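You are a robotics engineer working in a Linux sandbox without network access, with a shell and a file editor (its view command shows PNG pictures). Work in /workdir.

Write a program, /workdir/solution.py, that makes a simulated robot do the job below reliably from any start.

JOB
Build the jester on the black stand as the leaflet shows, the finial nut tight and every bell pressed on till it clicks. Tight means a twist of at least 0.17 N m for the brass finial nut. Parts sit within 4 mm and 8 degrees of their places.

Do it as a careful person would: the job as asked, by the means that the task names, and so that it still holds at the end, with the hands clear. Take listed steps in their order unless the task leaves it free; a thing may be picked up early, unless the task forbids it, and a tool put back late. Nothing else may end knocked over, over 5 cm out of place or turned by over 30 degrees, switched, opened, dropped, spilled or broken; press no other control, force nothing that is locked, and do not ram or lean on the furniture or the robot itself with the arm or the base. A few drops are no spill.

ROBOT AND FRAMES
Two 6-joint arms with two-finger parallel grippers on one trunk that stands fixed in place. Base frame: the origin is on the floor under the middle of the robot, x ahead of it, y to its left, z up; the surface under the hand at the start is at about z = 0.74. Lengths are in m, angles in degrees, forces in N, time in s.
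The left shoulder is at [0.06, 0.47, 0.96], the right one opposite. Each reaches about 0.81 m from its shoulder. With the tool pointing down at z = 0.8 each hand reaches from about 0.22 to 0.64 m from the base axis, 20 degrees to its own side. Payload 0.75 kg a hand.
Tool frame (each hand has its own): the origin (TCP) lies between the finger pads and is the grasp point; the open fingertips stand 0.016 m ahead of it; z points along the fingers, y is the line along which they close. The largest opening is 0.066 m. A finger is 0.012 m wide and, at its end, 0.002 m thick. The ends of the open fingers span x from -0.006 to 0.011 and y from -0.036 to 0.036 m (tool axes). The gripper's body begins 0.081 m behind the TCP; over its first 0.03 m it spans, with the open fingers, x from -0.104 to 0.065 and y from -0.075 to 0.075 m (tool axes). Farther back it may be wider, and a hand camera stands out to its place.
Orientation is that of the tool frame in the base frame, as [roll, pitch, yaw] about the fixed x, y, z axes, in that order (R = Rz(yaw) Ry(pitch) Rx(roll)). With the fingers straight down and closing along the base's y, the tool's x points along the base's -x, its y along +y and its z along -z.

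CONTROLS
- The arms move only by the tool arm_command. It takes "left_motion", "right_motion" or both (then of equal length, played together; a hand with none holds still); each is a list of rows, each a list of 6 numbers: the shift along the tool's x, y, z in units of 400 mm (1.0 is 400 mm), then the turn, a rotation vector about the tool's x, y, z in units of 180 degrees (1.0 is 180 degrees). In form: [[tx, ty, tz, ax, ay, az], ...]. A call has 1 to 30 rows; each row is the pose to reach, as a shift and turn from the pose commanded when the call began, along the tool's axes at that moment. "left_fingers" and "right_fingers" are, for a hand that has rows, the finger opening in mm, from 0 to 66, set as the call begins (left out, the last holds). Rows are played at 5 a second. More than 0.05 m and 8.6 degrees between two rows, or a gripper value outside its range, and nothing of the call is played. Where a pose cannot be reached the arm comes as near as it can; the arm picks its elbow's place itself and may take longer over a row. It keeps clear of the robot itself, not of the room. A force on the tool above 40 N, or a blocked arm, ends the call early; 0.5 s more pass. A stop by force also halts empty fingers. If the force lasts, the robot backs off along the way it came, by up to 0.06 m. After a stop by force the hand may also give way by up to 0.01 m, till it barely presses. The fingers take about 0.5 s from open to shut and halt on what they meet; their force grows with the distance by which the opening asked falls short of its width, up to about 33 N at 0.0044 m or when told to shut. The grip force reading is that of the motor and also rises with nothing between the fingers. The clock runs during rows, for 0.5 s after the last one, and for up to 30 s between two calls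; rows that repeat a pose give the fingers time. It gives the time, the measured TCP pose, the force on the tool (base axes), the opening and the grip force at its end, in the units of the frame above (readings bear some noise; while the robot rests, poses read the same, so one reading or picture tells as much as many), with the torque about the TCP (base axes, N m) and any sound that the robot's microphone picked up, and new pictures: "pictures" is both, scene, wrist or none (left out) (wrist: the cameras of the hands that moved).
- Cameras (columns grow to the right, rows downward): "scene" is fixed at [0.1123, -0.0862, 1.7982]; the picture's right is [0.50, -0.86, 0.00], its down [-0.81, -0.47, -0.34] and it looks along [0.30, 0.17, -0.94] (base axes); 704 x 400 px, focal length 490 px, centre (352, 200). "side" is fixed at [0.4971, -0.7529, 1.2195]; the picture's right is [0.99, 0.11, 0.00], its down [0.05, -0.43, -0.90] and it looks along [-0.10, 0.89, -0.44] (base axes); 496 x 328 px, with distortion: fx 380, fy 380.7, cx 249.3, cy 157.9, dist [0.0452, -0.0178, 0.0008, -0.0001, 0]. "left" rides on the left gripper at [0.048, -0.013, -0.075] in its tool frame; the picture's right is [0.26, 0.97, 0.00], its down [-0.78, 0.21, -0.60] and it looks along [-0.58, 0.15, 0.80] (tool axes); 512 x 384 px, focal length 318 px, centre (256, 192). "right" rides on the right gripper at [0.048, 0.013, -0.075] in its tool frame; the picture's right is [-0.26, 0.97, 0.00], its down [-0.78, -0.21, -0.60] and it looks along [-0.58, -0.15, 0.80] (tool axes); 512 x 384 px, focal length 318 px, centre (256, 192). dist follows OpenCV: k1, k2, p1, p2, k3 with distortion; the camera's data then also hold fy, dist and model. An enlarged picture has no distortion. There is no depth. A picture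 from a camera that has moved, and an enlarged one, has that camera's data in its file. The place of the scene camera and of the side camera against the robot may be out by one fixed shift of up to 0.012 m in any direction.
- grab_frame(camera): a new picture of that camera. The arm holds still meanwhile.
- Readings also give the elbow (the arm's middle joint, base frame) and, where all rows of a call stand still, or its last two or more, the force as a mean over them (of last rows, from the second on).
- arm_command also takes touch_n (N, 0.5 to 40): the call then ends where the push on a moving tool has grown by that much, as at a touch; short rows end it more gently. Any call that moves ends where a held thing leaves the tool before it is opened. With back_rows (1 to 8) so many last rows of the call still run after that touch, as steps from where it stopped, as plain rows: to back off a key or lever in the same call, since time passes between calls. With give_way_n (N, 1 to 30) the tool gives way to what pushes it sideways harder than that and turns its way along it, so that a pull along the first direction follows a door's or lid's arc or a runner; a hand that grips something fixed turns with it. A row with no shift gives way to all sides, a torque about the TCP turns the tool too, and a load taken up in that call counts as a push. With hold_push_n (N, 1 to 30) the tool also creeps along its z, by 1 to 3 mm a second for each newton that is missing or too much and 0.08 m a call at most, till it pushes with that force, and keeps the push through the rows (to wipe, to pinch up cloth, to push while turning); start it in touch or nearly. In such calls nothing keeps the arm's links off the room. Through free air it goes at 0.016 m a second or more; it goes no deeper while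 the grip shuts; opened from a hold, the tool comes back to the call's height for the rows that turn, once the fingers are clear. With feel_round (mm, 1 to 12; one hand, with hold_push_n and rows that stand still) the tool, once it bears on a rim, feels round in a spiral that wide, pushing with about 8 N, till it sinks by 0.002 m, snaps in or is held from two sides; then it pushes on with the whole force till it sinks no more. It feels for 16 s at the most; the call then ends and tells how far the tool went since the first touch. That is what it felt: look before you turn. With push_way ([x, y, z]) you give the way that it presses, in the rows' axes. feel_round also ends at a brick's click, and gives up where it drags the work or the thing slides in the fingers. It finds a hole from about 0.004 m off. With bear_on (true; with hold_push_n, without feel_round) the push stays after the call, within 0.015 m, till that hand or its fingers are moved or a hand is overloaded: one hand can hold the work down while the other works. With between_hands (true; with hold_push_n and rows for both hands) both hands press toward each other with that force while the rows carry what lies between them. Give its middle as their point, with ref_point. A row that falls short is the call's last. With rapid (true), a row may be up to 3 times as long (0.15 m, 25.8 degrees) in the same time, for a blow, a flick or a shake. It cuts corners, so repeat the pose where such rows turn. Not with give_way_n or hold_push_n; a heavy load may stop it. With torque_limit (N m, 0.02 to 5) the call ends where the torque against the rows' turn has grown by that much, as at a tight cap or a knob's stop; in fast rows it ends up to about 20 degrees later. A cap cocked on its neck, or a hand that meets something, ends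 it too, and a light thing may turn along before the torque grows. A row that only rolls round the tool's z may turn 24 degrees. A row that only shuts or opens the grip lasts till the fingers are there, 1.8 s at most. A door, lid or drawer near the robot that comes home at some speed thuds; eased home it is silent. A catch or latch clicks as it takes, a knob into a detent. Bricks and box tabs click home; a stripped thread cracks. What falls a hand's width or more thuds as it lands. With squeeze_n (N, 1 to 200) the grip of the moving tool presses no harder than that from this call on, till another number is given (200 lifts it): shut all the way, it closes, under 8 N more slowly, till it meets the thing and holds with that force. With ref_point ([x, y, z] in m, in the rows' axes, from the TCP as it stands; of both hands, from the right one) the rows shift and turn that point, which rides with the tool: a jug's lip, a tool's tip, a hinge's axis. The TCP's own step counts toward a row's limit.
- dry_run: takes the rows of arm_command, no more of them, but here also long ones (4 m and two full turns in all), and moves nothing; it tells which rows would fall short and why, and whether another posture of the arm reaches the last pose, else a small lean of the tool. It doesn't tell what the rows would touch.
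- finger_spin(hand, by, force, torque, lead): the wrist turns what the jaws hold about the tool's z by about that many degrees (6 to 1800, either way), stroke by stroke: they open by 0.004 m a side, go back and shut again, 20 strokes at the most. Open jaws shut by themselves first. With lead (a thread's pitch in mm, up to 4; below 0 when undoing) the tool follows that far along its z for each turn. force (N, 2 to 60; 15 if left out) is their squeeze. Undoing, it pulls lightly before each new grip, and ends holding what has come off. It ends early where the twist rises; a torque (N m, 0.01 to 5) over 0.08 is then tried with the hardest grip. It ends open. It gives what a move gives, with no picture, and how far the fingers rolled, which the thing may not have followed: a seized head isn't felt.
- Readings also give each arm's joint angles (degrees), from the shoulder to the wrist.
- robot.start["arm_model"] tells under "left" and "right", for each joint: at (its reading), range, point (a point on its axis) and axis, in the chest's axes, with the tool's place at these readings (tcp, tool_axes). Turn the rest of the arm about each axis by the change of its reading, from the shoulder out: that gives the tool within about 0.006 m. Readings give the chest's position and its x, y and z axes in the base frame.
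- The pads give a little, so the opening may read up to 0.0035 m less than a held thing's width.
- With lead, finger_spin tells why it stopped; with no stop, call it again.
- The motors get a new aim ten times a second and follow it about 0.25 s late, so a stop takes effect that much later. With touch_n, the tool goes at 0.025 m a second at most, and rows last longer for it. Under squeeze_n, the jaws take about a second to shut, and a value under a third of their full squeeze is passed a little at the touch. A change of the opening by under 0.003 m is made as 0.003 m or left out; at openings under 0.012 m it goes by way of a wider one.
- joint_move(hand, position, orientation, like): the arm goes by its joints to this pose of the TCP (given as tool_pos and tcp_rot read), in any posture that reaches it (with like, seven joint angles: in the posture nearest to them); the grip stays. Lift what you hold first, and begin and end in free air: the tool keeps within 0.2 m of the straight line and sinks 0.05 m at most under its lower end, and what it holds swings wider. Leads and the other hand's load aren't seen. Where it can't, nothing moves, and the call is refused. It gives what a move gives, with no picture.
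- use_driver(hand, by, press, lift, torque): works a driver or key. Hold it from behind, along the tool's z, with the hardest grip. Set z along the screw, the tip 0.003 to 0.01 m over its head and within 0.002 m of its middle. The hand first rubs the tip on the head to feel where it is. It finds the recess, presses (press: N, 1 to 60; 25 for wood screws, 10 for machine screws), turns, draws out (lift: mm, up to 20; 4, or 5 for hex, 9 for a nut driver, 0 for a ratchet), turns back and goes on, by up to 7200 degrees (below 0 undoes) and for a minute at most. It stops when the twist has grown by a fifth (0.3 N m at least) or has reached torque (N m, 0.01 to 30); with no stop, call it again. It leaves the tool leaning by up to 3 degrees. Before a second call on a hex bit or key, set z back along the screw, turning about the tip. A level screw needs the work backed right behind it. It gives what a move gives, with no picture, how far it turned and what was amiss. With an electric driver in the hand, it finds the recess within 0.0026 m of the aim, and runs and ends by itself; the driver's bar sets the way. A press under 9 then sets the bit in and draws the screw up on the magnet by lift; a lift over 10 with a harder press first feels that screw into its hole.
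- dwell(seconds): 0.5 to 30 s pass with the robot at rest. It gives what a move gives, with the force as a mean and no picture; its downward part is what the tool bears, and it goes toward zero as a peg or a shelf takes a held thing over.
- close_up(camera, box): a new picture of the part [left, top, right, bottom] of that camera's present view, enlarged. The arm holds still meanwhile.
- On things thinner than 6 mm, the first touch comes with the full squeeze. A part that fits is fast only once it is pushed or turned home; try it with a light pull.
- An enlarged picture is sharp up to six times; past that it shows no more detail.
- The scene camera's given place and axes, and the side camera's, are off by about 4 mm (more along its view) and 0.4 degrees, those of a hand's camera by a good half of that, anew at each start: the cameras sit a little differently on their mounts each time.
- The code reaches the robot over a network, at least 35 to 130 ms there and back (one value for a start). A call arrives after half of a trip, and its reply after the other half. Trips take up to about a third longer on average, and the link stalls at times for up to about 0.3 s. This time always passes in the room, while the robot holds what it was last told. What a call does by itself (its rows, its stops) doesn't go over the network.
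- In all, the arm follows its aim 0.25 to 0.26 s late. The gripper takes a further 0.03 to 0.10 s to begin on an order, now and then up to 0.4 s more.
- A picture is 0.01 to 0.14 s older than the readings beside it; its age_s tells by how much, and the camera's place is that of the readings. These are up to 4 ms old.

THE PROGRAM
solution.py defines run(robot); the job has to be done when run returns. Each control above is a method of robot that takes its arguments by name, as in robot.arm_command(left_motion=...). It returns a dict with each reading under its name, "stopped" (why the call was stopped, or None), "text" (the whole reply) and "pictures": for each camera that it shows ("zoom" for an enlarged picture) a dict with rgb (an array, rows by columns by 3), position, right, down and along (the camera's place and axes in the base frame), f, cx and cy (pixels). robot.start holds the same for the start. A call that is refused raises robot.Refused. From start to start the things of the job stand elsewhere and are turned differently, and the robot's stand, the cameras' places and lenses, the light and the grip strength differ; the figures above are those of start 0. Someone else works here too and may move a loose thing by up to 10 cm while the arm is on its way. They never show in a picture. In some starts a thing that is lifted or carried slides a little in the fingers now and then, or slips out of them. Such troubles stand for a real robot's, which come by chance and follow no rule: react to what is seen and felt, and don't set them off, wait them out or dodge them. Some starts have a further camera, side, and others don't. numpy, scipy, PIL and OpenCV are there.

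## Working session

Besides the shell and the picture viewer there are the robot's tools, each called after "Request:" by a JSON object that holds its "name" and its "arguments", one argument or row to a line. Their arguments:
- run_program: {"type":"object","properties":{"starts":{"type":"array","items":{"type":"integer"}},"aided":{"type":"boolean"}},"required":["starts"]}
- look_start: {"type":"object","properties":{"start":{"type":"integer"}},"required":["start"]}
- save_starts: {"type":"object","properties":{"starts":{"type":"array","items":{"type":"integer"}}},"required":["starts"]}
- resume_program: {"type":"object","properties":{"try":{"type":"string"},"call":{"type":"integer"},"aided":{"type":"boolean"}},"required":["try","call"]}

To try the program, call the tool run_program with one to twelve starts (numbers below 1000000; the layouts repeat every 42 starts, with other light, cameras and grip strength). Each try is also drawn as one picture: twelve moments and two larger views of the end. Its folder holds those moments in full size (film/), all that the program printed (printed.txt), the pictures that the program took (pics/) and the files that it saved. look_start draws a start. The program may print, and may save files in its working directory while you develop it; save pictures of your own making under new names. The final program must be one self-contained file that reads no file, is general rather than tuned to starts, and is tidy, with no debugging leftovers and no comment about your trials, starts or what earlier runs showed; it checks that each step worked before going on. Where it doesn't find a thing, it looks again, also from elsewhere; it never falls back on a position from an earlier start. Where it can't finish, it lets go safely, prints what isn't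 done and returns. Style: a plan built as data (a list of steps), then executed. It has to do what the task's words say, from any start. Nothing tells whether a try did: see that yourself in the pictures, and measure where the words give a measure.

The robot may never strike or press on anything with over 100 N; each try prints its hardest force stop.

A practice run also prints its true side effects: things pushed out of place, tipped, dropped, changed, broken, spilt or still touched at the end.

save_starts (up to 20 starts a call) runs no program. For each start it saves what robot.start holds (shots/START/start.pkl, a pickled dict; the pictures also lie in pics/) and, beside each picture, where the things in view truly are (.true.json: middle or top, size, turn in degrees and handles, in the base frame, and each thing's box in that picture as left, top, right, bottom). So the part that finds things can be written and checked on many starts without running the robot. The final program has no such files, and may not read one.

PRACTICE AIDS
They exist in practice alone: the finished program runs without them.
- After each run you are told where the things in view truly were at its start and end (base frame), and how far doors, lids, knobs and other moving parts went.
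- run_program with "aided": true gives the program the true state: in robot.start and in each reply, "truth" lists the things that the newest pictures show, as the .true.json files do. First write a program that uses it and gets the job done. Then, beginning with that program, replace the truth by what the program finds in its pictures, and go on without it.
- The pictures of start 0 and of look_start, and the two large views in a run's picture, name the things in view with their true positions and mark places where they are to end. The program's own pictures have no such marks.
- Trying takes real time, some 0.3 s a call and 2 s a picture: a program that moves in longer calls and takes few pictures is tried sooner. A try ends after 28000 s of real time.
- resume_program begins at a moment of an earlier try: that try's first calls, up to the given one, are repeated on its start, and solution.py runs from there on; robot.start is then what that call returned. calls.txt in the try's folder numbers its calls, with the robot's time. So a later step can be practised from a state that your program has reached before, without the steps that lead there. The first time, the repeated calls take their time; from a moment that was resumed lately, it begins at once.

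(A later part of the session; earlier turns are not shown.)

View /workdir/v/a.png

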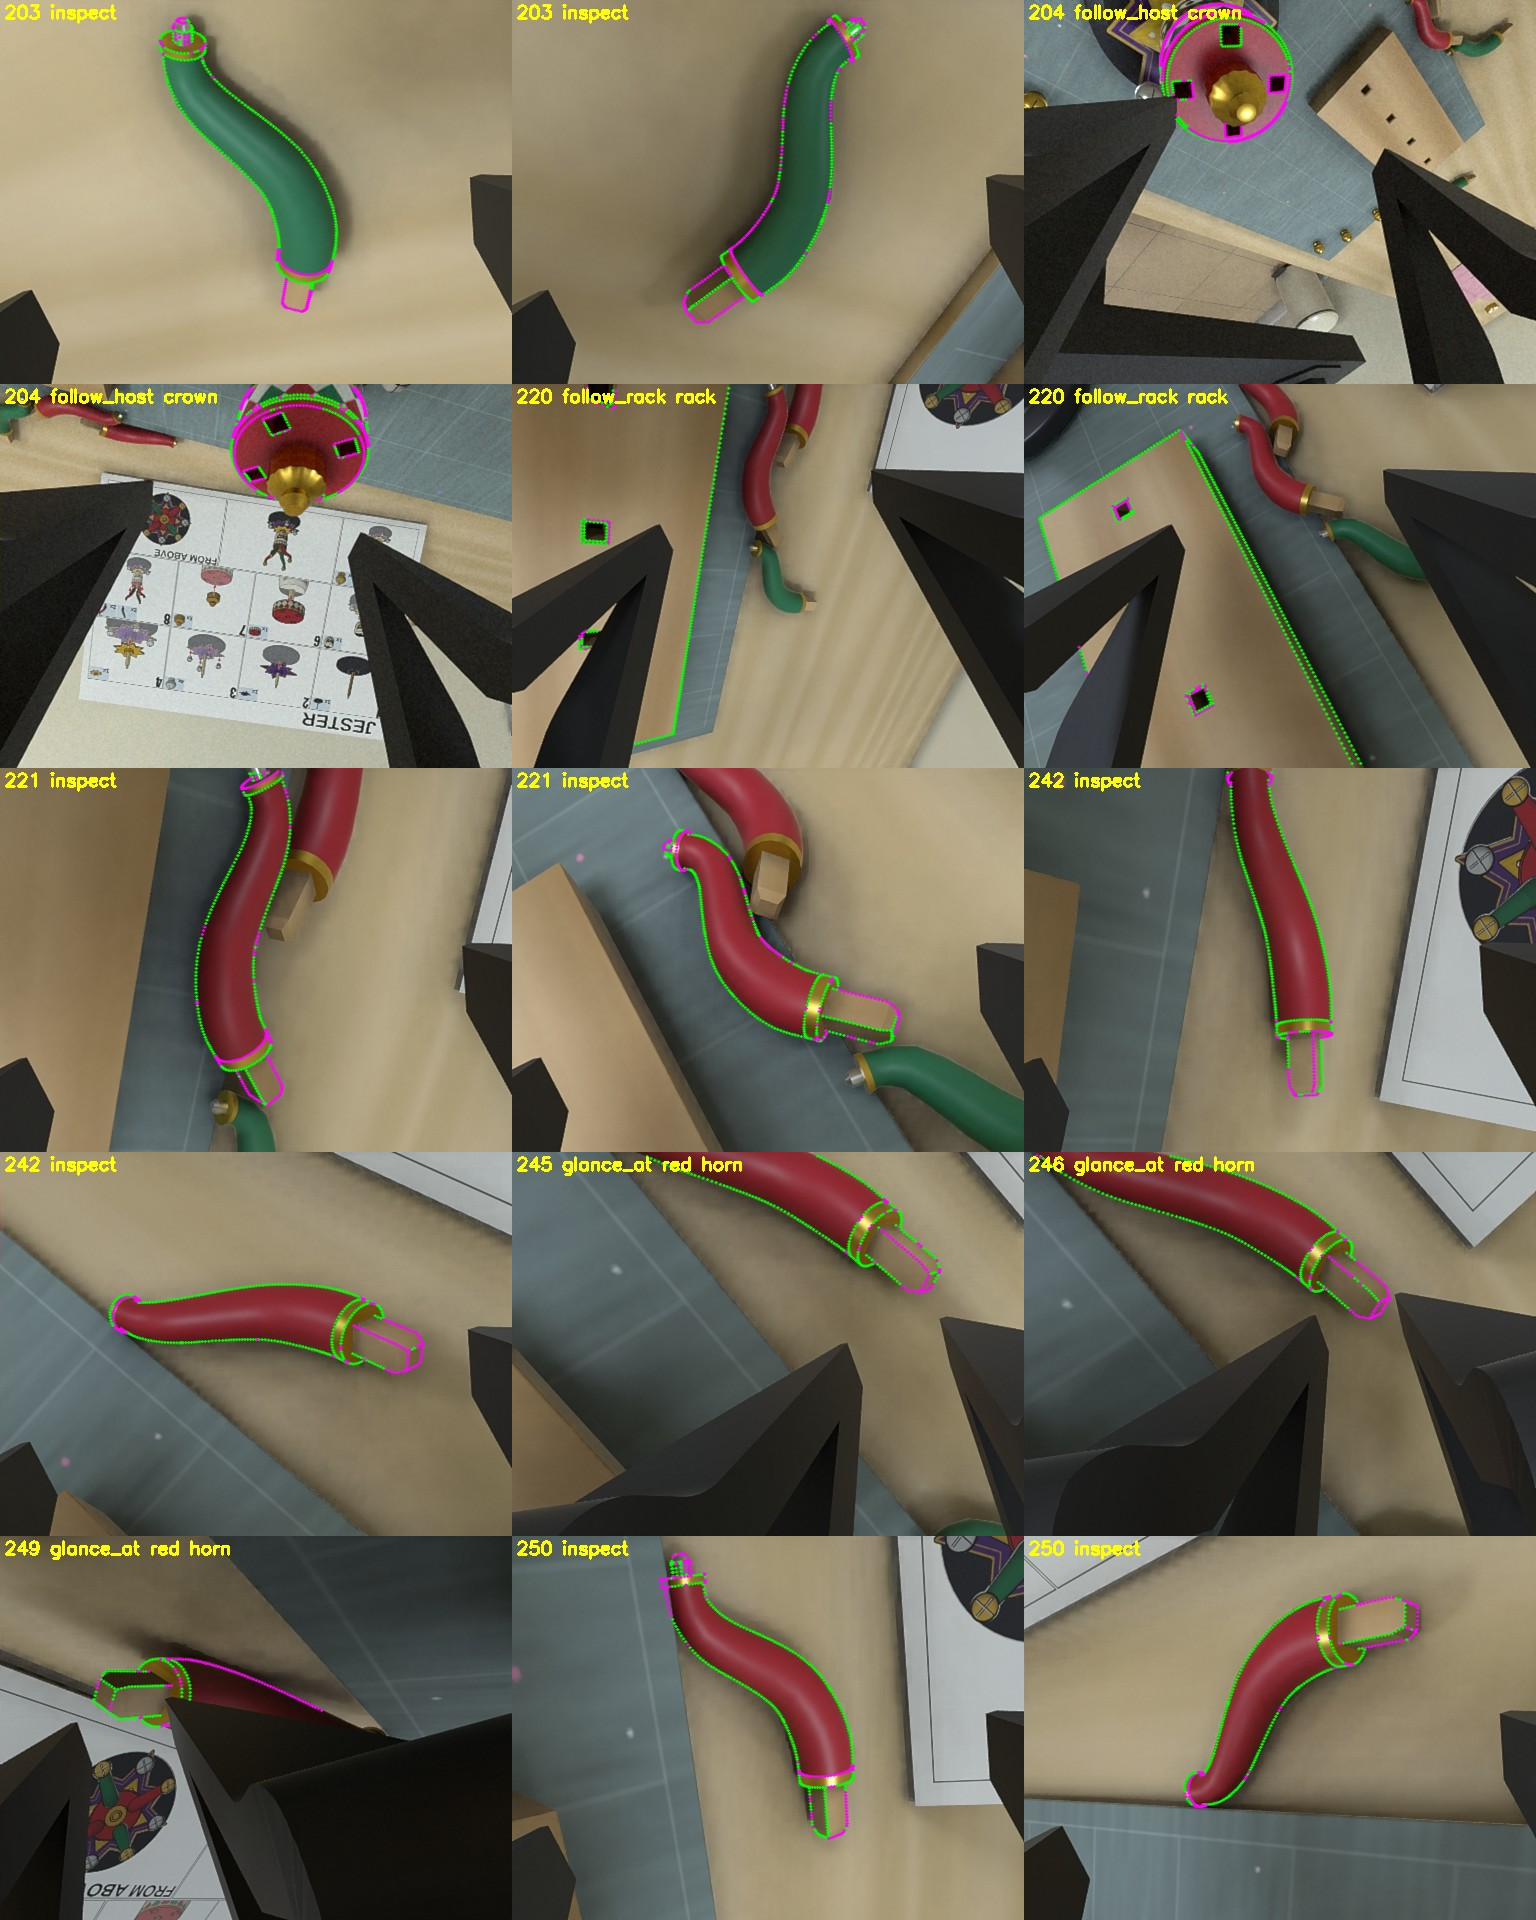

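```bash
cd /workdir && cat src/i_handling.py; sed -n '/^class Grasps/,$p' src/b_shapes.py; sed -n '/^def horn_shape/,/^def /p' src/b_shapes.py; grep -n "HORN_" src/b_shapes.py | head
```

```text
# ---------------------------------------------------------------- choosing grasps

LIFT = 0.03
STAND_OFF = 0.045
LEAST_ROOM = 0.6 * MM
DETOUR = 5.


def backed(pose, distance):
    return pose @ shift(-np.multiply.outer(distance, Z))


def spins(count):
    return turn(Z, np.arange(count) * 2 * np.pi / count)


def present_grasp(arm):
    width = np.array([arm.width + 2 * MM])
    return Grasps(inverse(arm.grip)[None], width, np.minimum(width + 7 * MM, FULLY_OPEN), np.zeros(1))


def rough_strain(arm, tools, grace=0.):
    """The strain of a stack of tool poses, quickly reckoned; infinite where the palm would be in the table."""
    strains = np.full(tools.shape[:-2], np.inf)
    lowest = (tools[..., 2, :3] @ PALM.quads[:, 0].T).min(-1) + tools[..., 2, 3]
    wrists = origin(tools) - arm.chain.hand * tools[..., :3, 2] - arm.chain.shoulder
    possible = (lowest > TABLE_Z + 6 * MM) & (norm(wrists, axis=-1) < arm.chain.upper + arm.chain.fore + 0.03)
    if possible.any():
        strains[possible] = strain(arm.chain.joints(tools[possible], rounds=1), grace)
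    return strains


class Holds:
    """How well an arm can hold a thing by each of some grasps, at any of some poses and lifted from there.
    The fingers had better close along the slant of a push: across it, the thing pivots between them."""

    def __init__(self, bench, arm, thing, grasps, poses, rise, slant=0 * Z):
        last_resort = grasps is thing.kind.makeshifts and bench.setbacks > 1
        self.arm, self.rise, self.room = arm, rise, Room(bench, arm, bench.bodies(thing), last_resort)
        self.grasps, self.poses = grasps, np.reshape(poses, (-1, 4, 4))
        tools = self.poses[:, None] @ grasps.frame
        self.grace = GRACE * (grasps is not thing.kind.grasps)
        self.strains = sum(rough_strain(arm, at, self.grace) / 2 for at in (tools, shift(rise * Z) @ tools))
        self.strains += bench.whims(len(grasps.cost)) + 50 * norm(np.cross(tools[..., :3, 1], slant), axis=-1) ** 2
        for side in FINGERS:
            n, k = np.nonzero(self.strains < np.inf)
            fingers = tools[n, k] @ shift(side * grasps.opening[k, None] / 2 * Y)
            touching = self.room.room_for(carry(fingers, thinned(FINGERS[side].points, 8 * MM))) < LEAST_ROOM
            self.strains[n[touching], k[touching]] = np.inf
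        self.costs = self.strains.min(0)
        self.cramps = {}

    def cramp(self, tool, grasp):
        """The cost of the nearness of other things to the hand; infinite if it would touch them."""
        lifts = shift(np.linspace(0, self.rise, int(self.rise / 0.015) + 2)[:, None] * Z) @ tool
        q = self.arm.chain.joints(np.r_[backed(tool, np.array([0, 0.01, 0.025, STAND_OFF])), lifts])
        room = self.room.clearance(q[:4], grasp.opening).min() if leeway(q).min() > -self.grace else 0
        if room > LEAST_ROOM:
            room = min(room, self.room.clearance(q[4:], grasp.width).min())
        return 0.2 + (3.5 * MM / room) ** 1.7 if room > LEAST_ROOM else np.inf

    def handiness(self, bench, thing, poses):
        """For each pose in which the thing might lie, about what it costs to bring it here from there."""
        totals = self.grasps.cost + self.costs
        some = np.argsort(totals)[:1500:1 + len(totals) // 1000]
        picks = Holds(bench, self.arm, thing, self.grasps[some], poses, LIFT)
        return np.minimum((picks.strains + totals[some]).min(1), 15 + 3 * bench.dice.random(len(poses)))

    def best(self, k):
        """The least cost of holding by one grasp, and the pose for it."""
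        best = np.inf, None
        for n in np.argsort(self.strains[:, k]):
            if self.strains[n, k] + 0.2 >= best[0]:
                break
            tool = self.poses[n] @ self.grasps.frame[k]
            key = tuple(np.round(tool.ravel(), 4))
            if key not in self.cramps:
                self.cramps[key] = self.cramp(tool, self.grasps[k])
            best = cheapest([best, (self.strains[n, k] + self.cramps[key], self.poses[n])])
        return best


def best_grasp(*holds, patience=300):
    """The cost of the grasp that suits all the holds best, and that grasp."""
    least = holds[0].grasps.cost + sum(hold.costs for hold in holds)
    best = np.inf, None
    for k in np.argsort(least)[:patience]:
        cost = least[k]
        if cost + 0.3 >= best[0]:
            break
        for hold in holds:
            cost = cost + hold.best(k)[0] - hold.costs[k] if cost < best[0] else np.inf
        best = cheapest([best, (cost, holds[0].grasps[k])])
    return best


def open_place(room, y):
    """A point over the bench, low and near the robot, with space for both hands round it."""
    places = lattice(np.arange(0.3, 0.46, 0.03), [y], MAT_Z + np.arange(0.1, 0.3, 0.02))
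    return places[np.argmin(places @ [1.5, 0, 1] - 3 * np.minimum(room.tree.query(places)[0], 0.11))]


class Meeting:
    """How well a thing held by each of some grasps can be passed in the air to the hand that is to seat it."""

    def __init__(self, bench, thing, grasps, puts):
        self.bench, self.thing, self.grasps, self.puts = bench, thing, grasps, puts
        self.taker, self.giver = puts.arm, bench.other(puts.arm)
        self.grace, self.margin = (GRACE, 3 * MM) if self.giver.held else (0, 6 * MM)
        places = [open_place(puts.room, y) for y in (-0.08, 0, 0.08)]
        turns = attitudes(thing.kind, 90) @ shift(-thing.kind.shape.middle)
        self.poses = (shift(places)[:, None] @ turns).reshape(-1, 4, 4)
        self.takes = []
        for k in np.argsort(puts.grasps.cost + puts.costs)[np.unique(np.geomspace(1, 600, 70).astype(int)) - 1]:
            take, cost = puts.grasps[k], puts.best(k)[0]
            if cost < np.inf:
                self.takes.append((cost + take.cost + rough_strain(self.taker, self.poses @ take.frame), take))
        self.costs = np.full(len(grasps.cost), min((costs.min() for costs, _ in self.takes), default=np.inf) + 2)

    def best(self, k):
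        """The least cost for one grasp of the giver's, the thing's pose at the meeting, and the taker's grasp."""
        given = self.grasps.frame[k]
        hand, strains = cKDTree(carry(given, HAND)), rough_strain(self.giver, self.poses @ given, self.grace)
        options = []
        for costs, take in self.takes:
            if norm(carry(given, FINGERTIP) - carry(take.frame, FINGERTIP)) > 9 * MM + self.margin:
                apart = hand.query(carry(take.frame, HAND), distance_upper_bound=0.02)[0].min()
                if apart > self.margin:
                    totals = costs + strains + 8 * MM / apart
                    options += [(totals[n], self.poses[n], take) for n in np.argsort(totals)[:4] if totals[n] < np.inf]
        for cost, pose, take in sorted(options, key=lambda option: option[0])[:12]:
            giving = self.giver.chain.joints(backed(pose @ given, np.array([0, STAND_OFF])))
            taking = self.taker.chain.joints(backed(pose @ take.frame, np.array([0, STAND_OFF])))
            others, offering = self.bench.bodies(self.thing), self.giver.bodies(giving[0])[2:]
            if (min(leeway(giving).min(), leeway(taking).min()) > -self.grace
                    and self.puts.room.room_for(carry(pose, self.thing.kind.shape.skin)) > 4 * self.margin
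                    and Room(self.bench, self.giver, others).clearance(giving, 0.03).min() > 4 * self.margin
                    and Room(self.bench, self.taker, others + offering).clearance(taking, 0.03).min() > 4 * self.margin):
                return cost, pose, take
        return np.inf, None, None


def steady_attitudes(arm):
    """Sets of attitudes in which the held thing may be let go: a horn lying flat, others ever less upright."""
    if arm.held.kind in HORNS:
        return [turn(X, np.array([90, -90]) * DEG)]
    tilts = range(0, 109, 18) if arm.held.kind.lean > 90 else [0]
    return [turn(unit(arm.grip[1, :3] * [1, 1, 0]), np.unique([-tilt, tilt]) * DEG) for tilt in tilts]


def resting_poses(bench, holder, arms):
    """Sets of poses for setting a held thing down where the mat is free and the arms reach it, the best first."""
    thing, shape = holder.held, holder.held.kind.shape
    spots = carry(bench.mat, lattice(np.arange(-0.15, 0.151, 0.015), np.arange(-0.39, 0.391, 0.015), [0]))
    taken = cKDTree(np.concatenate([carry(pose, other.skin)[:, :2] for other, pose in bench.bodies(thing)]))
    room = (taken.query(spots[:, :2])[0] - shape.radius) * bench.on_mat(spots, 0.025 + shape.radius / 2)
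    costs = 0.05 / np.clip(room, 1e-6, 0.08) + sum((norm(spots - arm.chain.shoulder, axis=1) / 0.6) ** 6 for arm in arms)
    safe, as_held = steady_attitudes(holder) + [[frame(rotvec_of(thing.lay))]], [frame(rotvec_of(thing.pose))]
    for lifts, families in [([0, 3], safe)] * 2 + [([0, 6, 15, 25], safe + [as_held])] * 3:
        spot = spots[costs.argmin()]
        costs[norm(spots - spot, axis=1) < 0.05] += 1
        for family, lift in itertools.product(families, lifts):
            turns = np.concatenate([spins(ROUND) @ attitude for attitude in family])
            low = swing(turns, shape.skin)[..., 2].min(-1) - lift * MM
            yield shift(spot - swing(turns, shape.middle) * [1, 1, 0] - low[:, None] * Z) @ turns
class Grasps:
    """Tool frames in a thing's own, each with the width held, the opening for going round it, and a cost."""
    frame: np.ndarray
    width: np.ndarray
    opening: np.ndarray
    cost: np.ndarray

    def __getitem__(self, which):
        return Grasps(self.frame[which], self.width[which], self.opening[which], self.cost[which])


@dataclass(eq=False)
class Kind:
    """clarity: the share of its edges that a good close picture shows; lean: how far it may lie tilted;
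    makeshifts: grasps that only serve to get it out of an awkward place."""
    name: str
    shape: Shape
    paint: int
    symmetry: int
    clarity: float
    lean: int = 0
    grasps: Grasps = None
    makeshifts: Grasps = None


@dataclass(eq=False)
class Thing:
    """host: the thing on which it has been fitted; seat: its due pose on that; lay: its pose when last picked up."""
    kind: Kind
    pose: np.ndarray
    host: 'Thing' = None
    seat: np.ndarray = None
    lay: np.ndarray = None
    tries: int = 0

    @property
    def body(self):
        return self.kind.shape, self.pose

    @property
    def middle(self):
        return carry(self.pose, self.kind.shape.middle)


def round_grasps(width, height, floor, headings=range(0, 360, 15), lean_cost=2.5):
    """Grasps across a round body at a height, the fingertips staying above the floor (mm); then those from the side."""
    steep = np.array([62, 80, 100, 125, 150])
    heading, pitch = lattice(headings, np.r_[np.arange(-52.5, 53, 7.5), steep, -steep]).T * DEG
    from_above = abs(pitch) < 1
    beyond = np.minimum((height - floor - 5 * abs(np.sin(pitch))) / np.cos(pitch), height - floor)
    beyond = np.where(from_above, beyond, 0.6 * (height - floor)) * MM
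    frames = shift(height * MM * Z) @ tool_axes(heading, pitch) @ shift(beyond[:, None] * Z - FINGERTIP)
    widths = np.full(len(frames), width * MM)
    costs = np.where(from_above, lean_cost * (pitch - 0.1) ** 2, 8 * abs(pitch))
    grasps = Grasps(frames, widths, np.minimum(widths + 10 * MM, FULLY_OPEN), costs)
    return grasps[from_above], grasps[~from_above]


def horn_grasps(places, skews, depths, slack):
    """Across the horn at places along it, so many degrees askew, the fingertips so many mm past its middle."""
    line, _, girths = horn_line(np.linspace(0, 8, 31))
    line, girths = np.r_[line, np.outer([-3, -7, -11, -15], Z)], np.r_[girths, [4.7] * 4]
    roll, pitch, flip = lattice(range(0, 360, 12), range(-60, 61, 10), [0, 180]).T * DEG
    found = []
    for u, skew, depth in itertools.product(places, skews, depths):
        (middle,), (way,), (radius,) = horn_line([u]) if u > 0 else ([-11 * Z], [Z], [4.1])
        tips = (axes(way, Y, np.cross(way, Y), middle * MM) @ turn(X, roll) @ tool_axes(skew * DEG, pitch, flip)
                @ shift((depth - 2.5 * abs(np.sin(pitch)))[:, None] * MM * Z))
        x, y, z = np.moveaxis(carry(inverse(tips), line * MM), -1, 0) / MM
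        outside = np.hypot(np.maximum(z, 0), np.maximum(abs(x) - 5 + 0.3 * np.minimum(z, 0), 0))
        bulge = abs(y) + np.sqrt(np.maximum(girths ** 2 - outside ** 2, 0)) + 0.1 * np.minimum(z + 5, 0)
        excess = np.maximum(np.where(outside < girths, bulge, 0).max(1) - radius, 0)
        costs = pitch ** 2 + 0.5 * excess + 0.08 * (u - 2.8) ** 2 + ((5 - depth) / 3) ** (2 if u > 0 else 6)
        columns = tips @ shift(-FINGERTIP), 0 * costs + 2 * MM * radius, 2 * MM * (radius + excess + slack), costs
        found.append([column[excess < 1.3 + 0.2 * abs(skew)] for column in columns])
    return Grasps(*map(np.concatenate, zip(*found)))


HORN_GRASPS = (horn_grasps(np.arange(0.8, 6.1, 0.75), [0], [5], 4),
               horn_grasps([-1, 0.7, 1.6, 2.5, 3.4, 4.3, 5.2, 6.1, 7], [-36, -18, 0, 18, 36], [3, 0.5], 2.2))
ROUND = 24
CLEAR_OF_NOSE = [*range(0, 91, 15), *range(180, 271, 15)]
LEAFLET = Kind('leaflet', leaflet_shape(), WHITE, 1, 0.6)
RACK = Kind('rack', rack_shape(), WOOD, 2, 0.7)
STAND = Kind('stand', stand_shape(), DARK, 4, 0.62)
RUFF = Kind('ruff', ruff_shape(), PURPLE, 4, 0.36, 5, *round_grasps(30, 11, 5.5))
FRILL = Kind('frill', frill_shape(), YELLOW, 4, 0.55, 10, *round_grasps(26, 9.5, 5.2))
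HEAD = Kind('head', head_shape(), WHITE, 1, 0.6, 120, *round_grasps(55.6, 31, 20, CLEAR_OF_NOSE))
CROWN = Kind('crown', crown_shape(), RED, 4, 0.4, 10, *round_grasps(59.6, 12, 4))
NUT = Kind('nut', nut_shape(), YELLOW, ROUND, 0.52, 150, *round_grasps(25, 9, 3))
SILVER_BELL = Kind('silver bell', bell_shape(9.5, 12.15, SILVER), SILVER, ROUND, 0.46, 180,
                   *round_grasps(19, 12.2, 5.5, lean_cost=6))
GOLD_BELL = Kind('gold bell', bell_shape(8.5, 11.3, YELLOW), YELLOW, ROUND, 0.5, 180,
                 *round_grasps(17, 11.3, 5, lean_cost=6))
RED_HORN = Kind('red horn', horn_shape(RED), RED, 1, 0.6, 150, *HORN_GRASPS)
GREEN_HORN = Kind('green horn', horn_shape(GREEN), GREEN, 1, 0.52, 150, *HORN_GRASPS)
HORNS, BELLS = (RED_HORN, GREEN_HORN), (SILVER_BELL, GOLD_BELL)
MASKED_HEAD = head_shape(masked=True)
SLIT_BELLS = {SILVER_BELL: bell_shape(9.5, 12.15, SILVER, (0, 90)), GOLD_BELL: bell_shape(8.5, 11.3, YELLOW, (0, 90))}
STOCK = [RACK, LEAFLET, STAND, RUFF, FRILL, CROWN, HEAD, *HORNS * 2, NUT] + [GOLD_BELL] * 4 + [SILVER_BELL] * 4
def horn_shape(paint):
    middles, ways, radii = horn_line(np.linspace(0, 8, 25))
    rings = middles[:, None] + radii[:, None, None] * (ring_of(1, 20) @ np.stack([np.cross(Y, ways), 0 * ways + Y], 1))
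    tenon = loft([(0.01, -TENON), (square(5.6), -TENON), (square(8.1), 3 - TENON), (square(8.1), 0)], WOOD, 8)
    bands = [loft([(0.01, low), (radius, low), (radius, high), (0.01, high)], YELLOW, 20, (x, 0))
             for x, radius, low, high in ((0, 8.4, 0, 3.45), (HORN_PIN[0], 5.45, 58.5, HORN_PIN[2]))]
    return Shape((rings * MM, paint), tenon, *bands, pin(*HORN_PIN), grain=1.5 * MM)


def stand_shape():
160:             for x, radius, low, high in ((0, 8.4, 0, 3.45), (HORN_PIN[0], 5.45, 58.5, HORN_PIN[2]))]
161:    return Shape((rings * MM, paint), tenon, *bands, pin(*HORN_PIN), grain=1.5 * MM)
203:HORN_PIN = np.array([38.85, 0, 60.2])
297:HORN_GRASPS = (horn_grasps(np.arange(0.8, 6.1, 0.75), [0], [5], 4),
313:RED_HORN = Kind('red horn', horn_shape(RED), RED, 1, 0.6, 150, *HORN_GRASPS)
314:GREEN_HORN = Kind('green horn', horn_shape(GREEN), GREEN, 1, 0.52, 150, *HORN_GRASPS)
```

```bash
cd /workdir && sed -n 1,112p src/g_bench.py; sed -n 132,260p src/g_bench.py
```

```text
# ---------------------------------------------------------------- the bench: what is where, and free ways

LEVELS = (0.83, 0.88, 0.94, 1, 1.06, 1.14)


class Room:
    """What one arm has to keep clear of."""

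    def __init__(self, bench, arm, bodies=None, tight=False):
        self.bench, self.arm, self.margins = bench, arm, (0, 0, 0 if tight else 8 * MM, 18 * MM)
        bodies = bodies or bench.bodies(arm.held) + bench.other(arm).bodies()
        skins = np.concatenate([carry(pose, shape.skin) for shape, pose in bodies])
        self.tree = cKDTree(skins, balanced_tree=False, compact_nodes=False)

    def room_for(self, points):
        """The least distance of some points from anything; the floor, being well known, may come nearer."""
        distances = self.tree.query(points, eps=0.15, distance_upper_bound=0.045)[0]
        heights = points[..., 2] - self.bench.floor(points) + MM
        return np.minimum(distances, heights + np.clip(heights, 0, 3 * MM)).min(-1)

    def clearance(self, q, width, laden=False):
        """The least distance between the arm and anything else, for each of a stack of postures."""
        rooms = [self.room_for(carry(pose, shape.skin)) - margin
                 for (shape, pose), margin in zip(self.arm.bodies(q, width), self.margins)]
        if laden and self.arm.held:
            load = thinned(self.arm.held.kind.shape.skin, 5 * MM)
            rooms.append(self.room_for(carry(self.arm.chain.tool(q) @ self.arm.grip, load)))
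        return np.minimum(np.min(rooms, 0), 0.03)

    def route(self, goal):
        """A joint path to the goal that keeps well clear, except near its ends."""
        arm, chain, start, width = self.arm, self.arm.chain, self.arm.goal, self.arm.width
        ends = np.array([start, goal])
        end_rooms = self.clearance(ends, width, True) - 1.5 * MM

        def moved(q, level=0., drawn_in=0., step=0 * Z):
            pose = chain.tool(q, true=False) @ shift(step)
            inward = unit((chain.shoulder - origin(pose)) * [1, 1, 0])
            lifted = shift(max(level - pose[2, 3], 0) * Z + drawn_in * inward) @ pose
            return np.clip(chain.read_joints(lifted), *JOINT_LIMITS)

        @functools.lru_cache(None)
        def is_free(a, b, margin):
            steps = arm.paced(np.array([a, b]), 0.015, 5 * DEG)
            for some in (steps[::-5], steps):
                travelled = abs((some[:, None] - ends) * [0.5, 0.5, 0.35, 0.15, 0.2, 0.03]).max(-1)
                if (self.clearance(some, width, True) < np.minimum(margin, (end_rooms + 0.25 * travelled).min(1))).any():
                    return False
            return True

        def exits(q):
            steps = [-0.1 * Z, *np.c_[ring_of(0.05, 8), [-0.1] * 8], *np.c_[ring_of(0.07, 8), [-0.02] * 8]]
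            ways = [[q, moved(q, step=step)] for step in steps]
            return [way for way in ways if is_free(*map(tuple, way), 0.008)][:4] + [[q]]

        def outer_legs():
            yield [start], [goal]
            yield from itertools.product(exits(start), exits(goal))

        for leaving, arriving in outer_legs():
            for margin, drawn_in, level in itertools.product((0.022, 0.008), (0, 0.08, 0.2), LEVELS):
                up, first, last, down = (moved(leaving[-1], level), moved(leaving[-1], level, drawn_in),
                                         moved(arriving[-1], level, drawn_in), moved(arriving[-1], level))
                for middle in ([], [first], [last], [first, last], [up, first, last, down]):
                    path = leaving + middle + arriving[::-1]
                    if all(is_free(tuple(a), tuple(b), margin) for a, b in zip(path, path[1:])):
                        return path[1:]
        raise NoWay('the %s arm has no free way' % arm.side)


class Bench:
    """The robot, and all that is known of the things before it."""

    def __init__(self, robot):
        self.robot, self.sounds = robot, set()
        self.arms = [Arm(robot, side, self.sounds) for side in ('left', 'right')]
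        self.mat = np.eye(4)
        self.things, self.phantoms = [], []
        self.setbacks, self.dice = 0, np.random.default_rng(0)

    @property
    def clicked(self):
        return any('snap' in sound or 'click' in sound for sound in self.sounds)

    def whims(self, count):
        """Random costs that grow with the setbacks of the present job, so that a new try is made in a new way."""
        return 1.2 * self.setbacks * self.dice.random(count)

    def other(self, arm):
        return self.arms[arm is self.arms[0]]

    def nearest_arm(self, point):
        return min(self.arms, key=lambda arm: norm(point - arm.chain.shoulder))

    def those(self, kind):
        return [thing for thing in self.things if thing.kind is kind]

    def misses(self, kind):
        return len(self.those(kind)) < STOCK.count(kind)

    def lost(self, kind):
        return [thing for thing in self.phantoms if thing.kind is kind]

    def is_taken(self, point, *without):
        return any(norm(thing.middle - point) < 9 * MM for thing in self.things if thing not in without)

    def forget(self, thing):
        self.things.remove(thing)
        self.phantoms.append(thing)

    def bodies(self, *without):
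        return [thing.body for thing in self.things if thing not in without]

    def on_mat(self, points, margin=0.):
        return (abs(carry(inverse(self.mat), points)[..., :2]) < MAT_HALF - margin).all(-1)

    def floor(self, points):
        """The height of the arms' feet, of the robot's own bench, of the mat or of the table."""
        x, y = points[..., 0], abs(points[..., 1]) - self.arms[0].chain.shoulder[1]
        return np.select([(x < 0.16) & (abs(y) < 0.095), x < 0.185, self.on_mat(points, -2 * MM)],
                         [1., 0.835, MAT_Z], TABLE_Z)

    def travel(self, arm, goal, opening=None):
        arm.follow(Room(self, arm).route(goal), 0.03 if arm.held else 0.04)
        if opening and abs(opening - arm.width) > 3 * MM:
            arm.fingers(opening)
        arm.take_aim()

    def make_way_for(self, arm):
        if not self.other(arm).held:
            self.park(self.other(arm))

    def park(self, arm):
        posture = np.array([np.copysign(35, arm.chain.shoulder[1]), -20, 105, 0, 85, 0]) * DEG
        if abs(arm.goal - posture).max() > 5 * DEG:
            self.travel(arm, posture)

    def shoot(self, arm, point=None, radius=None):
        """A picture from the hand's camera, enlarged to so much round a point if one is given."""
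        chain = arm.chain
        if point is None:
            reply = self.robot.grab_frame(camera=arm.side)
        else:
            whole = Picture(self.robot.start['pictures'][arm.side], arm.pose @ chain.lens)
            half = np.clip(radius * whole.focal / norm(point - origin(whole.pose)) / whole.size[1], 1 / 12, 0.5)
            half = np.round(half * 128) / 128 * whole.size
            middle = np.clip(np.round(whole.project(point)), half, whole.size - half)
            box = np.r_[middle - half, middle + half].astype(int).tolist()
            reply = self.robot.close_up(camera=arm.side, box=box)
        data = reply['pictures'][arm.side if point is None else 'zoom']
        self.sounds.add(str(reply.get('heard')))
        arm.q = chain.read_joints(stated_pose(data) @ inverse(chain.mount))
        picture = Picture(data, arm.pose @ chain.lens, arm.gain)
        picture.hands = arm.bodies()[:2] + self.other(arm).bodies()
        return picture

    def sight_grid(self, arm):
        """Takes a whole picture and improves the arm's calibration by the grid in it."""
        chain, picture = arm.chain, self.shoot(arm)
        slope = chain.predict(arm.q)[1]
        expected = slope @ chain.covariance @ slope.T + READING_NOISE
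        seen = locate_on_grid(picture, self.mat, expected)
        if seen:
            off = gap(picture.pose, seen[0])
            if off @ np.linalg.solve(expected + seen[1], off) < 150:
                arm.sightings.append((arm.q, *seen))
                chain.calibrate(arm.sightings)
                picture.pose = arm.pose @ chain.lens
        return picture

    def overlook(self, arm, point, roll, height=0.33):
        """Brings the camera high over a point, as nearly as it can, the wrist rolled so far."""
        heading, tilt = lattice(range(-180, 180, 15), range(0, 41, 5)).T * DEG
        poses = tool_axes(heading + azimuth(point - arm.chain.shoulder), tilt, heading + roll)
        cameras = poses @ arm.chain.lens
        sights = swing(cameras, unit([0, -0.1, 1]))
        q = arm.chain.joints(shift(point + sights * height / sights[:, 2:] - origin(cameras)) @ poses)
        self.travel(arm, q[np.argmin(strain(q) + (np.arccos(-sights[:, 2]) / (20 * DEG)) ** 2)], FULLY_OPEN)

    def postures(self, arm, point, distance, ways):
        """Postures from which the camera looks at a point, the best for looking along one of the ways first."""
        heading, tilt, roll = lattice(range(-180, 180, 20), range(0, 61, 10), range(-135, 181, 45)).T * DEG
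        poses = tool_axes(heading + azimuth(point - arm.chain.shoulder), tilt, roll)
        sight = distance * unit([0, -0.33, 1])
        poses = shift(point - carry(poses @ arm.chain.lens, sight)) @ poses
        q = arm.chain.joints(poses)
        agreement = swing(poses @ arm.chain.lens, unit(sight)) @ np.reshape(ways, (-1, 3)).T
        astray = np.arccos(np.clip(agreement.max(1), -1, 1))
        costs = strain(q) + (astray / (18 * DEG)) ** 2 + 0.1 * norm(q - arm.goal, axis=1) + self.whims(len(q))
        order = np.argsort(costs)[:min(150, np.isfinite(costs).sum())]
        return q[order], costs[order]

    def vantage(self, arm, things, ways, point, radius):
        """A free posture from which the camera sees so much of some things round a point."""
        probes = np.concatenate([carry(thing.pose, thing.kind.shape.skin) for thing in things])
        probes = probes[norm(probes - point, axis=1) < radius]
        probes = probes[::len(probes) // 40 + 1]
        room, margin, options = Room(self, arm), 0.028 if self.other(arm).held else 0.012, []
        screens = self.bodies(*things) + self.other(arm).bodies()
        for farther in (0, 0.05, 0.11):
            for q, cost in zip(*self.postures(arm, point, 0.14 + radius + farther, ways)):
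                cost += 12 * farther
                if options and cost > min(option[0] for option in options):
                    break
                if all(room.clearance(q, width) > margin for width in (FULLY_OPEN, FULLY_OPEN / 3)):
                    camera = Picture(self.robot.start['pictures'][arm.side], arm.chain.predict(q)[0])
                    depths = nearest_faces(camera, screens, camera.project(probes))[0]
                    options.append((cost + 15 * np.mean(depths < carry(inverse(camera.pose), probes)[:, 2] - 0.01), q))
        if not options:
            raise Setback('the %s camera cannot get a view of the %s' % (arm.side, things[0].kind.name))
        return cheapest(options)[1]

    def view(self, arm, posture):
        """Goes to a posture and takes a whole picture."""
        self.travel(arm, posture, FULLY_OPEN)
        return self.sight_grid(arm)

    def views(self, arm, thing, tilt=35, point=None, radius=None):
        """The whole and the close pictures of a thing from two sides."""
        point = thing.middle if point is None else point
        radius = radius or thing.kind.shape.radius + 10 * MM
        self.make_way_for(arm)
        ways = swing(tool_axes(azimuth(point - arm.chain.shoulder) + np.array([-48, 48]) * DEG, tilt * DEG), Z)
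        return tuple(zip(*[(self.view(arm, self.vantage(arm, [thing], way, point, radius)), self.shoot(arm, point, radius))
                           for way in ways]))

    def refit(self, thing, freedom, pictures, poses=None, shape=None):
        """The best fit of a thing, going out from its own pose or from each of some others."""
        return max((fit(shape or thing.kind.shape, pose, freedom, pictures, self.bodies(thing))
                    for pose in ([thing.pose] if poses is None else poses)), key=lambda f: f.merit)
```

```bash
cd /workdir && cat src/f_arm.py; sed -n '/^JOINT_LIMITS/,/^class Chain/p' src/c_chain.py; grep -n "def tool_axes" -A8 src/a_geometry.py; ls runs/046_start128 | grep 'ck_1[2-5]' | tr '\n' ' '; cat exp/o.py; sed -n 1,37p exp/trace.py | cut -c1-220; sed -n '95,$p' exp/trace.py | cut -c1-250
```

```text
# ---------------------------------------------------------------- driving an arm

STIFFNESS = np.array([160, 250, 230, 75, 75, 10])
LEARNING = np.array([0.45, 0.6, 0.6, 0.4, 0.4, 0.3])
LARGEST_BIAS = np.array([0.2, 1.2, 1, 0.45, 0.45, 0.45]) * DEG


class Arm:
    """Moves one arm along joint paths, making up for the friction in its joints."""

    def __init__(self, robot, side, sounds):
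        self.robot, self.side, self.sounds = robot, side, sounds
        start = robot.start
        mount = inverse(self.read_pose(start)) @ stated_pose(start['pictures'][side])
        self.chain = Chain(start['arm_model'][side], np.round(start['chest position'], 3), mount)
        self.held = self.grip = None
        self.note(start)
        self.aim = self.q
        self.lag = np.zeros(6)
        self.bias = np.zeros((2, 6))
        self.forward = np.ones(6, int)
        self.gain = np.ones(3)
        self.sightings = []

    def read_pose(self, reply):
        angles = Rotation.from_euler('xyz', reply[self.side + '_tcp_rot'], degrees=True)
        return frame(angles.as_rotvec(), reply[self.side + '_tool_pos'])

    def note(self, reply):
        self.reply = reply
        self.q = self.chain.read_joints(self.read_pose(reply))
        self.width = reply[self.side + '_gripper_width']
        self.force = np.array(reply.get(self.side + '_mean force', reply[self.side + '_force']))
        self.wrench = np.r_[self.force, reply[self.side + '_torque']]
        self.sounds.add(str(reply.get('heard')))
        if self.held:
            self.held.pose = self.pose @ self.grip

    @property
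    def pose(self):
        return self.chain.tool(self.q)

    @property
    def is_empty(self):
        return self.width < 3 * MM

    def take_aim(self):
        """Commands the aim outright: rows only add to the commanded pose, which a row that falls short changes."""
        pose = self.chain.tool(self.aim, true=False)
        with contextlib.suppress(self.robot.Refused):
            self.note(self.robot.joint_move(
                hand=self.side, position=origin(pose).tolist(), like=self.reply[self.side + '_joint angles'],
                orientation=Rotation.from_matrix(pose[:3, :3]).as_euler('xyz', degrees=True).tolist()))

    def play(self, aims, opening=None, **options):
        """Sends joint aims as rows."""
        aims = self.paced([self.aim, *np.clip(aims, *self.chain.ranges)], 0.045, 8 * DEG)
        if opening is not None:
            options[self.side + '_fingers'] = float(np.clip(opening / MM, 0, 66))
        for first in range(0, len(aims), 30):
            batch = aims[first:first + 30]
            moves = inverse(self.chain.tool(self.aim, true=False)) @ self.chain.tool(batch, true=False)
            options[self.side + '_motion'] = np.hstack([origin(moves) / 0.4, rotvec_of(moves) / np.pi]).tolist()
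            self.note(self.robot.arm_command(**options))
            self.aim = batch[-1]
            if self.reply['stopped']:
                self.aim, self.lag = self.q, np.zeros(6)
                raise Setback('the %s arm was stopped: %s' % (self.side, self.reply['stopped']))
            if 'out of reach' in self.reply['text']:
                self.aim = self.q + self.lag
                self.take_aim()
                raise Setback('the %s arm fell short' % self.side)

    def paced(self, path, length, angle):
        """The path after its first point, in steps no longer than given."""
        steps = []
        for a, b in zip(path, path[1:]):
            poses = self.chain.tool(np.linspace(a, b, 9))
            pieces = 8 * gap(poses[:-1], poses[1:])
            count = max(norm(pieces[:, :3], axis=1).max() / length, norm(pieces[:, 3:], axis=1).max() / angle,
                        abs(b - a).max() / angle)
            steps.extend(np.linspace(a, b, int(count) + 2)[1:])
        return np.array(steps)

    def dead_band(self, q):
        """How far the aim leads each joint when it turns backward, and when it turns forward."""
        frames = self.chain.frames(q)
        load = norm(((origin(frames[3]) + origin(frames[6])) / 2 - self.chain.shoulder)[:2])
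        return np.array([[-0.16, -0.9 - 3.1 * load, -0.75, -0.2, -0.18, -0.2],
                         [0.16, -0.17, -0.05, 0.2, 0.18, 0.2]]) * DEG + self.bias

    @property
    def goal(self):
        """The joint angles last asked for."""
        return self.aim - self.lag

    def load(self, point, forces):
        """How far the aim has to lead the joints for a point of the tool to exert these forces."""
        return forces @ self.chain.jacobian(self.q, point)[:3] / STIFFNESS

    def led(self, path, load=0.):
        """Aims that make the joints follow the path in spite of their friction, and not creep where they rest."""
        aims, last, rested = [], self.goal, 0
        for q in path:
            rested, band = np.where(abs(q - last) > 1e-5, 0, rested + 1), self.dead_band(q) + load
            self.forward = np.where(rested, self.forward, q > last)
            self.lag = np.select([rested == 0, rested > 3], [band[self.forward, range(6)], band.mean(0)], self.lag)
            aims.append(q + self.lag)
            last = q
        return aims

    def follow(self, path, pace=0.04, **options):
        """Goes through the joint angles of the path, slowing down at each."""
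        steps, last = [], self.goal
        for q in path:
            leg = np.r_[[last], self.paced([last, q], pace, 7 * DEG)]
            steps += list(leg[1:-1]) + [q + share * (leg[-2] - q) for share in (0.4, 0.1, 0)]
            last = q
        return self.play(self.led(steps + [last] * 2), **options)

    def line(self, end, count=4):
        """Joint angles along the straight way from the pose last asked for, as far as the joints allow."""
        start = self.chain.tool(self.goal)
        path = self.chain.joints(nudged(start, np.linspace(0, 1, count + 1)[1:, None] * gap(start, end)))
        return np.clip(path, JOINT_LIMITS[0] - 4 * DEG, JOINT_LIMITS[1] + 4 * DEG)

    def glide(self, end, pace=0.005, **options):
        length = norm(gap(self.chain.tool(self.goal), end) * [1, 1, 1, 0.1, 0.1, 0.1])
        path = self.line(end, int(length / pace) + 2)
        easing = [path[-1] + share * (path[-2] - path[-1]) for share in (0.4, 0.1, 0)]
        return self.play(self.led(list(path[:-1]) + easing), **options)

    def slide(self, by, pace=0.005, **options):
        return self.glide(shift(by) @ self.chain.tool(self.goal), pace, **options)

    def fingers(self, opening, rows=4, **options):
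        """Stays where it is, pushing on nothing, and sets the fingers."""
        self.lag = self.dead_band(self.q).mean(0)
        self.play([self.q + self.lag] * rows, opening, **options)

    def ease(self):
        self.fingers(None, 2)

    def exert(self, q, point, forces):
        """Aims so far beyond a posture that a point of the tool, if held up there, exerts these forces in turn."""
        here, lower = self.chain.joints(shift([0 * Z, -5 * MM * Z]) @ self.chain.tool(q))
        self.forward = (lower > here - 1e-6).astype(int)
        lags = self.dead_band(q)[self.forward, range(6)] + self.load(point, forces)
        self.lag = lags[-1]
        self.play(q + lags)

    def learn(self, q):
        """Corrects the dead band by how far the free arm has stopped from a posture."""
        self.bias[self.forward, range(6)] += np.clip(LEARNING * (q - self.q), -0.3 * DEG, 0.3 * DEG)
        self.bias = np.clip(self.bias, -LARGEST_BIAS, LARGEST_BIAS)

    def settle(self, pose, way, point=FINGERTIP, within=0.4 * MM, tries=5):
        """Closes in on a pose, each joint turning as it will further along the way, till a point is in line."""
        q, onward = self.chain.joints(shift([0 * way, 8 * MM * way]) @ pose)
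        if leeway(q) < -4 * DEG:
            raise Setback('the %s arm does not reach there' % self.side)
        least = np.array([0.3, 0.3, 0.4, 0.7, 0.7, 0.8]) * DEG
        run_up = np.where(onward < q - 1e-6, -1, 1) * np.maximum(abs(onward - q), least)
        for _ in range(tries):
            start = list(self.paced([self.goal, q - 1.3 * run_up], 0.008, 4 * DEG))
            self.play(self.led(start + [q - run_up * share for share in (1.3, 1, 0.6, 0.3, 0.12, 0.03, 0, 0)]))
            self.learn(q)
            miss = carry(self.pose, point) - carry(pose, point)
            if norm(np.cross(miss, way)) < within and abs(miss @ way) < 3 * within:
                break
        return miss

    def bodies(self, q=None, width=None):
        """The shapes of the fingers, the palm and the forearm, each with its pose."""
        frames = self.chain.frames(self.q if q is None else q)
        half = (self.width if width is None else width) / 2
        return ([(FINGERS[side], frames[6] @ shift(side * half * Y)) for side in FINGERS]
                + [(PALM, frames[6]), (FOREARM, frames[3] @ shift(-self.chain.fore * X))])
JOINT_LIMITS = np.array([[-170, -95, 22, -165, 14, -168], [170, 67, 170, 165, 121, 168]]) * DEG
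GRACE = 3 * DEG


class Chain:
122:def tool_axes(heading, tilt, roll=0.):
123-    """Fingers down, leaning by tilt toward the heading, then rolled about themselves."""
124-    return turn(Z, heading) @ turn(Y, np.pi - np.asarray(tilt)) @ turn(Z, roll)
ck_1233.pkl ck_1233.pkl.t ck_1368.pkl ck_1368.pkl.t ck_1386s.pkl ck_1398s.pkl ck_1422s.pkl ck_1449s.pkl ck_1474s.pkl ck_1486s.pkl ck_1498s.pkl ck_1510s.pkl ck_1522s.pkl ck_1534s.pkl ck_1546s.pkl MAXSET=12
import sys
_R=[None]; _t0=time.time(); STOP=None; PROFILE=False; RESUMES={}; SHOW=True
_print0=print
def print(*a): _print0('%4d'%_R[0].n,*a)
def _v(x): return '['+' '.join('%.1f'%v for v in x)+']'
def _name(shape): return ([k.name for k in STOCK if k.shape is shape]+['?'])[0]
_fit=fit; _refit=Bench.refit
def refit(B,t,fr,pictures,poses=None,shape=None):
    f=_refit(B,t,fr,pictures,poses,shape); who=sys._getframe(1).f_code.co_name
    if who in ('glance_at','sight_host','is_seated','follow_host','take_bearings','align','look','follow_rack','find_stand'):
        print('  ',who,t.kind.name,'%.2f'%f.share,_v(gap(t.pose,f.pose)/U6),'#%d'%_k[0])
        if SHOW and (who!='align' or f.share<.5*t.kind.clarity): show(who+' '+t.kind.name,pictures,[(shape or t.kind.shape,f.pose)],B.bodies(t))
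    return f
Bench.refit=refit
_views=Bench.views
def views(s,*a,**k): r=list(_views(s,*a,**k)); s_last[:]=r; return r
s_last=[]; Bench.views=views
_inspect=inspect
def inspect(B,t):
    m=t.middle
    try: _inspect(B,t)
    finally:
      if s_last:
        f=_fit(*t.body,free(.1*MM,0),s_last[1],B.bodies(t),1); print('   inspect',t.kind.name,'%.2f'%f.share,_v(t.middle/MM),'moved %.1f tilt %.0f'%(norm(m-t.middle)/MM,np.arccos(min(1,t.pose[2,2]))/DEG),'#%d'%_k[0]); sh
_cg=fit_grip
def fit_grip(B,a,ps):
    g=a.grip; t=a.held
    try: return _cg(B,a,ps)
    finally:
        sh=SLIT_BELLS.get(t.kind,t.kind.shape); f=_fit(sh,a.pose@a.grip,free(.1*MM,0),ps,B.bodies(t),1); d=shift(-PINCH)@a.grip@inverse(g)@shift(PINCH)
        print('   grip%d %.2f'%(len(ps),f.share),_v(gap(np.eye(4),d)/U6),'w %.1f'%(a.width/MM),'#%d'%_k[0]); show('grip',ps,[(sh,a.pose@a.grip)],B.bodies(t))
_tb=Guide.take_bearings
def _bear(s): _tb(s); print('   bearings',_v(s.miss/MM),'slip %.0f'%(s.slip/DEG),'vantages',len(s.vantages))
Guide.take_bearings=_bear
_wg=Guide.wriggle
def _wrig(s): r=_wg(s); print('    wriggle',r,_v(s.twist/DEG),_v(s.miss/MM)); return r
Guide.wriggle=_wrig
_tf=Turner.feel
def _feel(s,p,e): r=_tf(s,p,e); print('   feel',p,' '.join('%.0f'%(100*t) for t in r)); return r
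Turner.feel=_feel
_ex=Arm.exert
def _exert(s,q,p,F):
    m=carry(s.pose,PINCH); _ex(s,q,p,F)
    if sys._getframe(1).f_code.co_name not in ('press',): print('    push',_v(F[0]),_v((carry(s.pose,PINCH)-m)/MM),'F',_v(s.force))
Arm.exert=_exert
_sv,_ms,_run,_Bench=survey,measure_stand,run,Bench
def survey(B):
    if not B.things: _sv(B); print('found',len(B.things))
def measure_stand(B):
    if not getattr(B,'measured',0): _ms(B); B.measured=1; B.arms[0].fingers(None,1); save(B,B.robot,'stand')
def resumed(robot):
    import glob
    t=robot.start['t']; n=os.getcwd().split('_start')[-1]
    dt,f=min((abs(float(open(f).read())-t),f[:-2]) for f in glob.glob(f'/workdir/runs/*_start{n}/ck_*.pkl.t'))
    print('RESUME',f,dt); assert dt<3
    globals()['RESUME']=f; return restore(robot)
_save=save
def save(B,robot,name): _save(B,robot,name); open(f'ck_{robot.n:04d}.pkl.t','w').write(str(B.arms[0].reply['t']))
def run(robot):
    robot=_R[0]=Spy(robot)
    if robot.start['t']>0:
        B=resumed(robot); Bench.__init__=lambda s,r: s.__dict__.update({'setbacks':0,'dice':np.random.default_rng(0),**B.__dict__})
    import cProfile,pstats; pr=cProfile.Profile(time.process_time)
    if PROFILE: pr.enable()
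    try: _run(robot)
    except Halt: pass
    except Exception: print(traceback.format_exc()); raise
    print('END real %.0f cpu %.0f'%(time.time()-_t0,time.process_time()))
    if PROFILE: pr.disable(); pr.dump_stats('prof')
```

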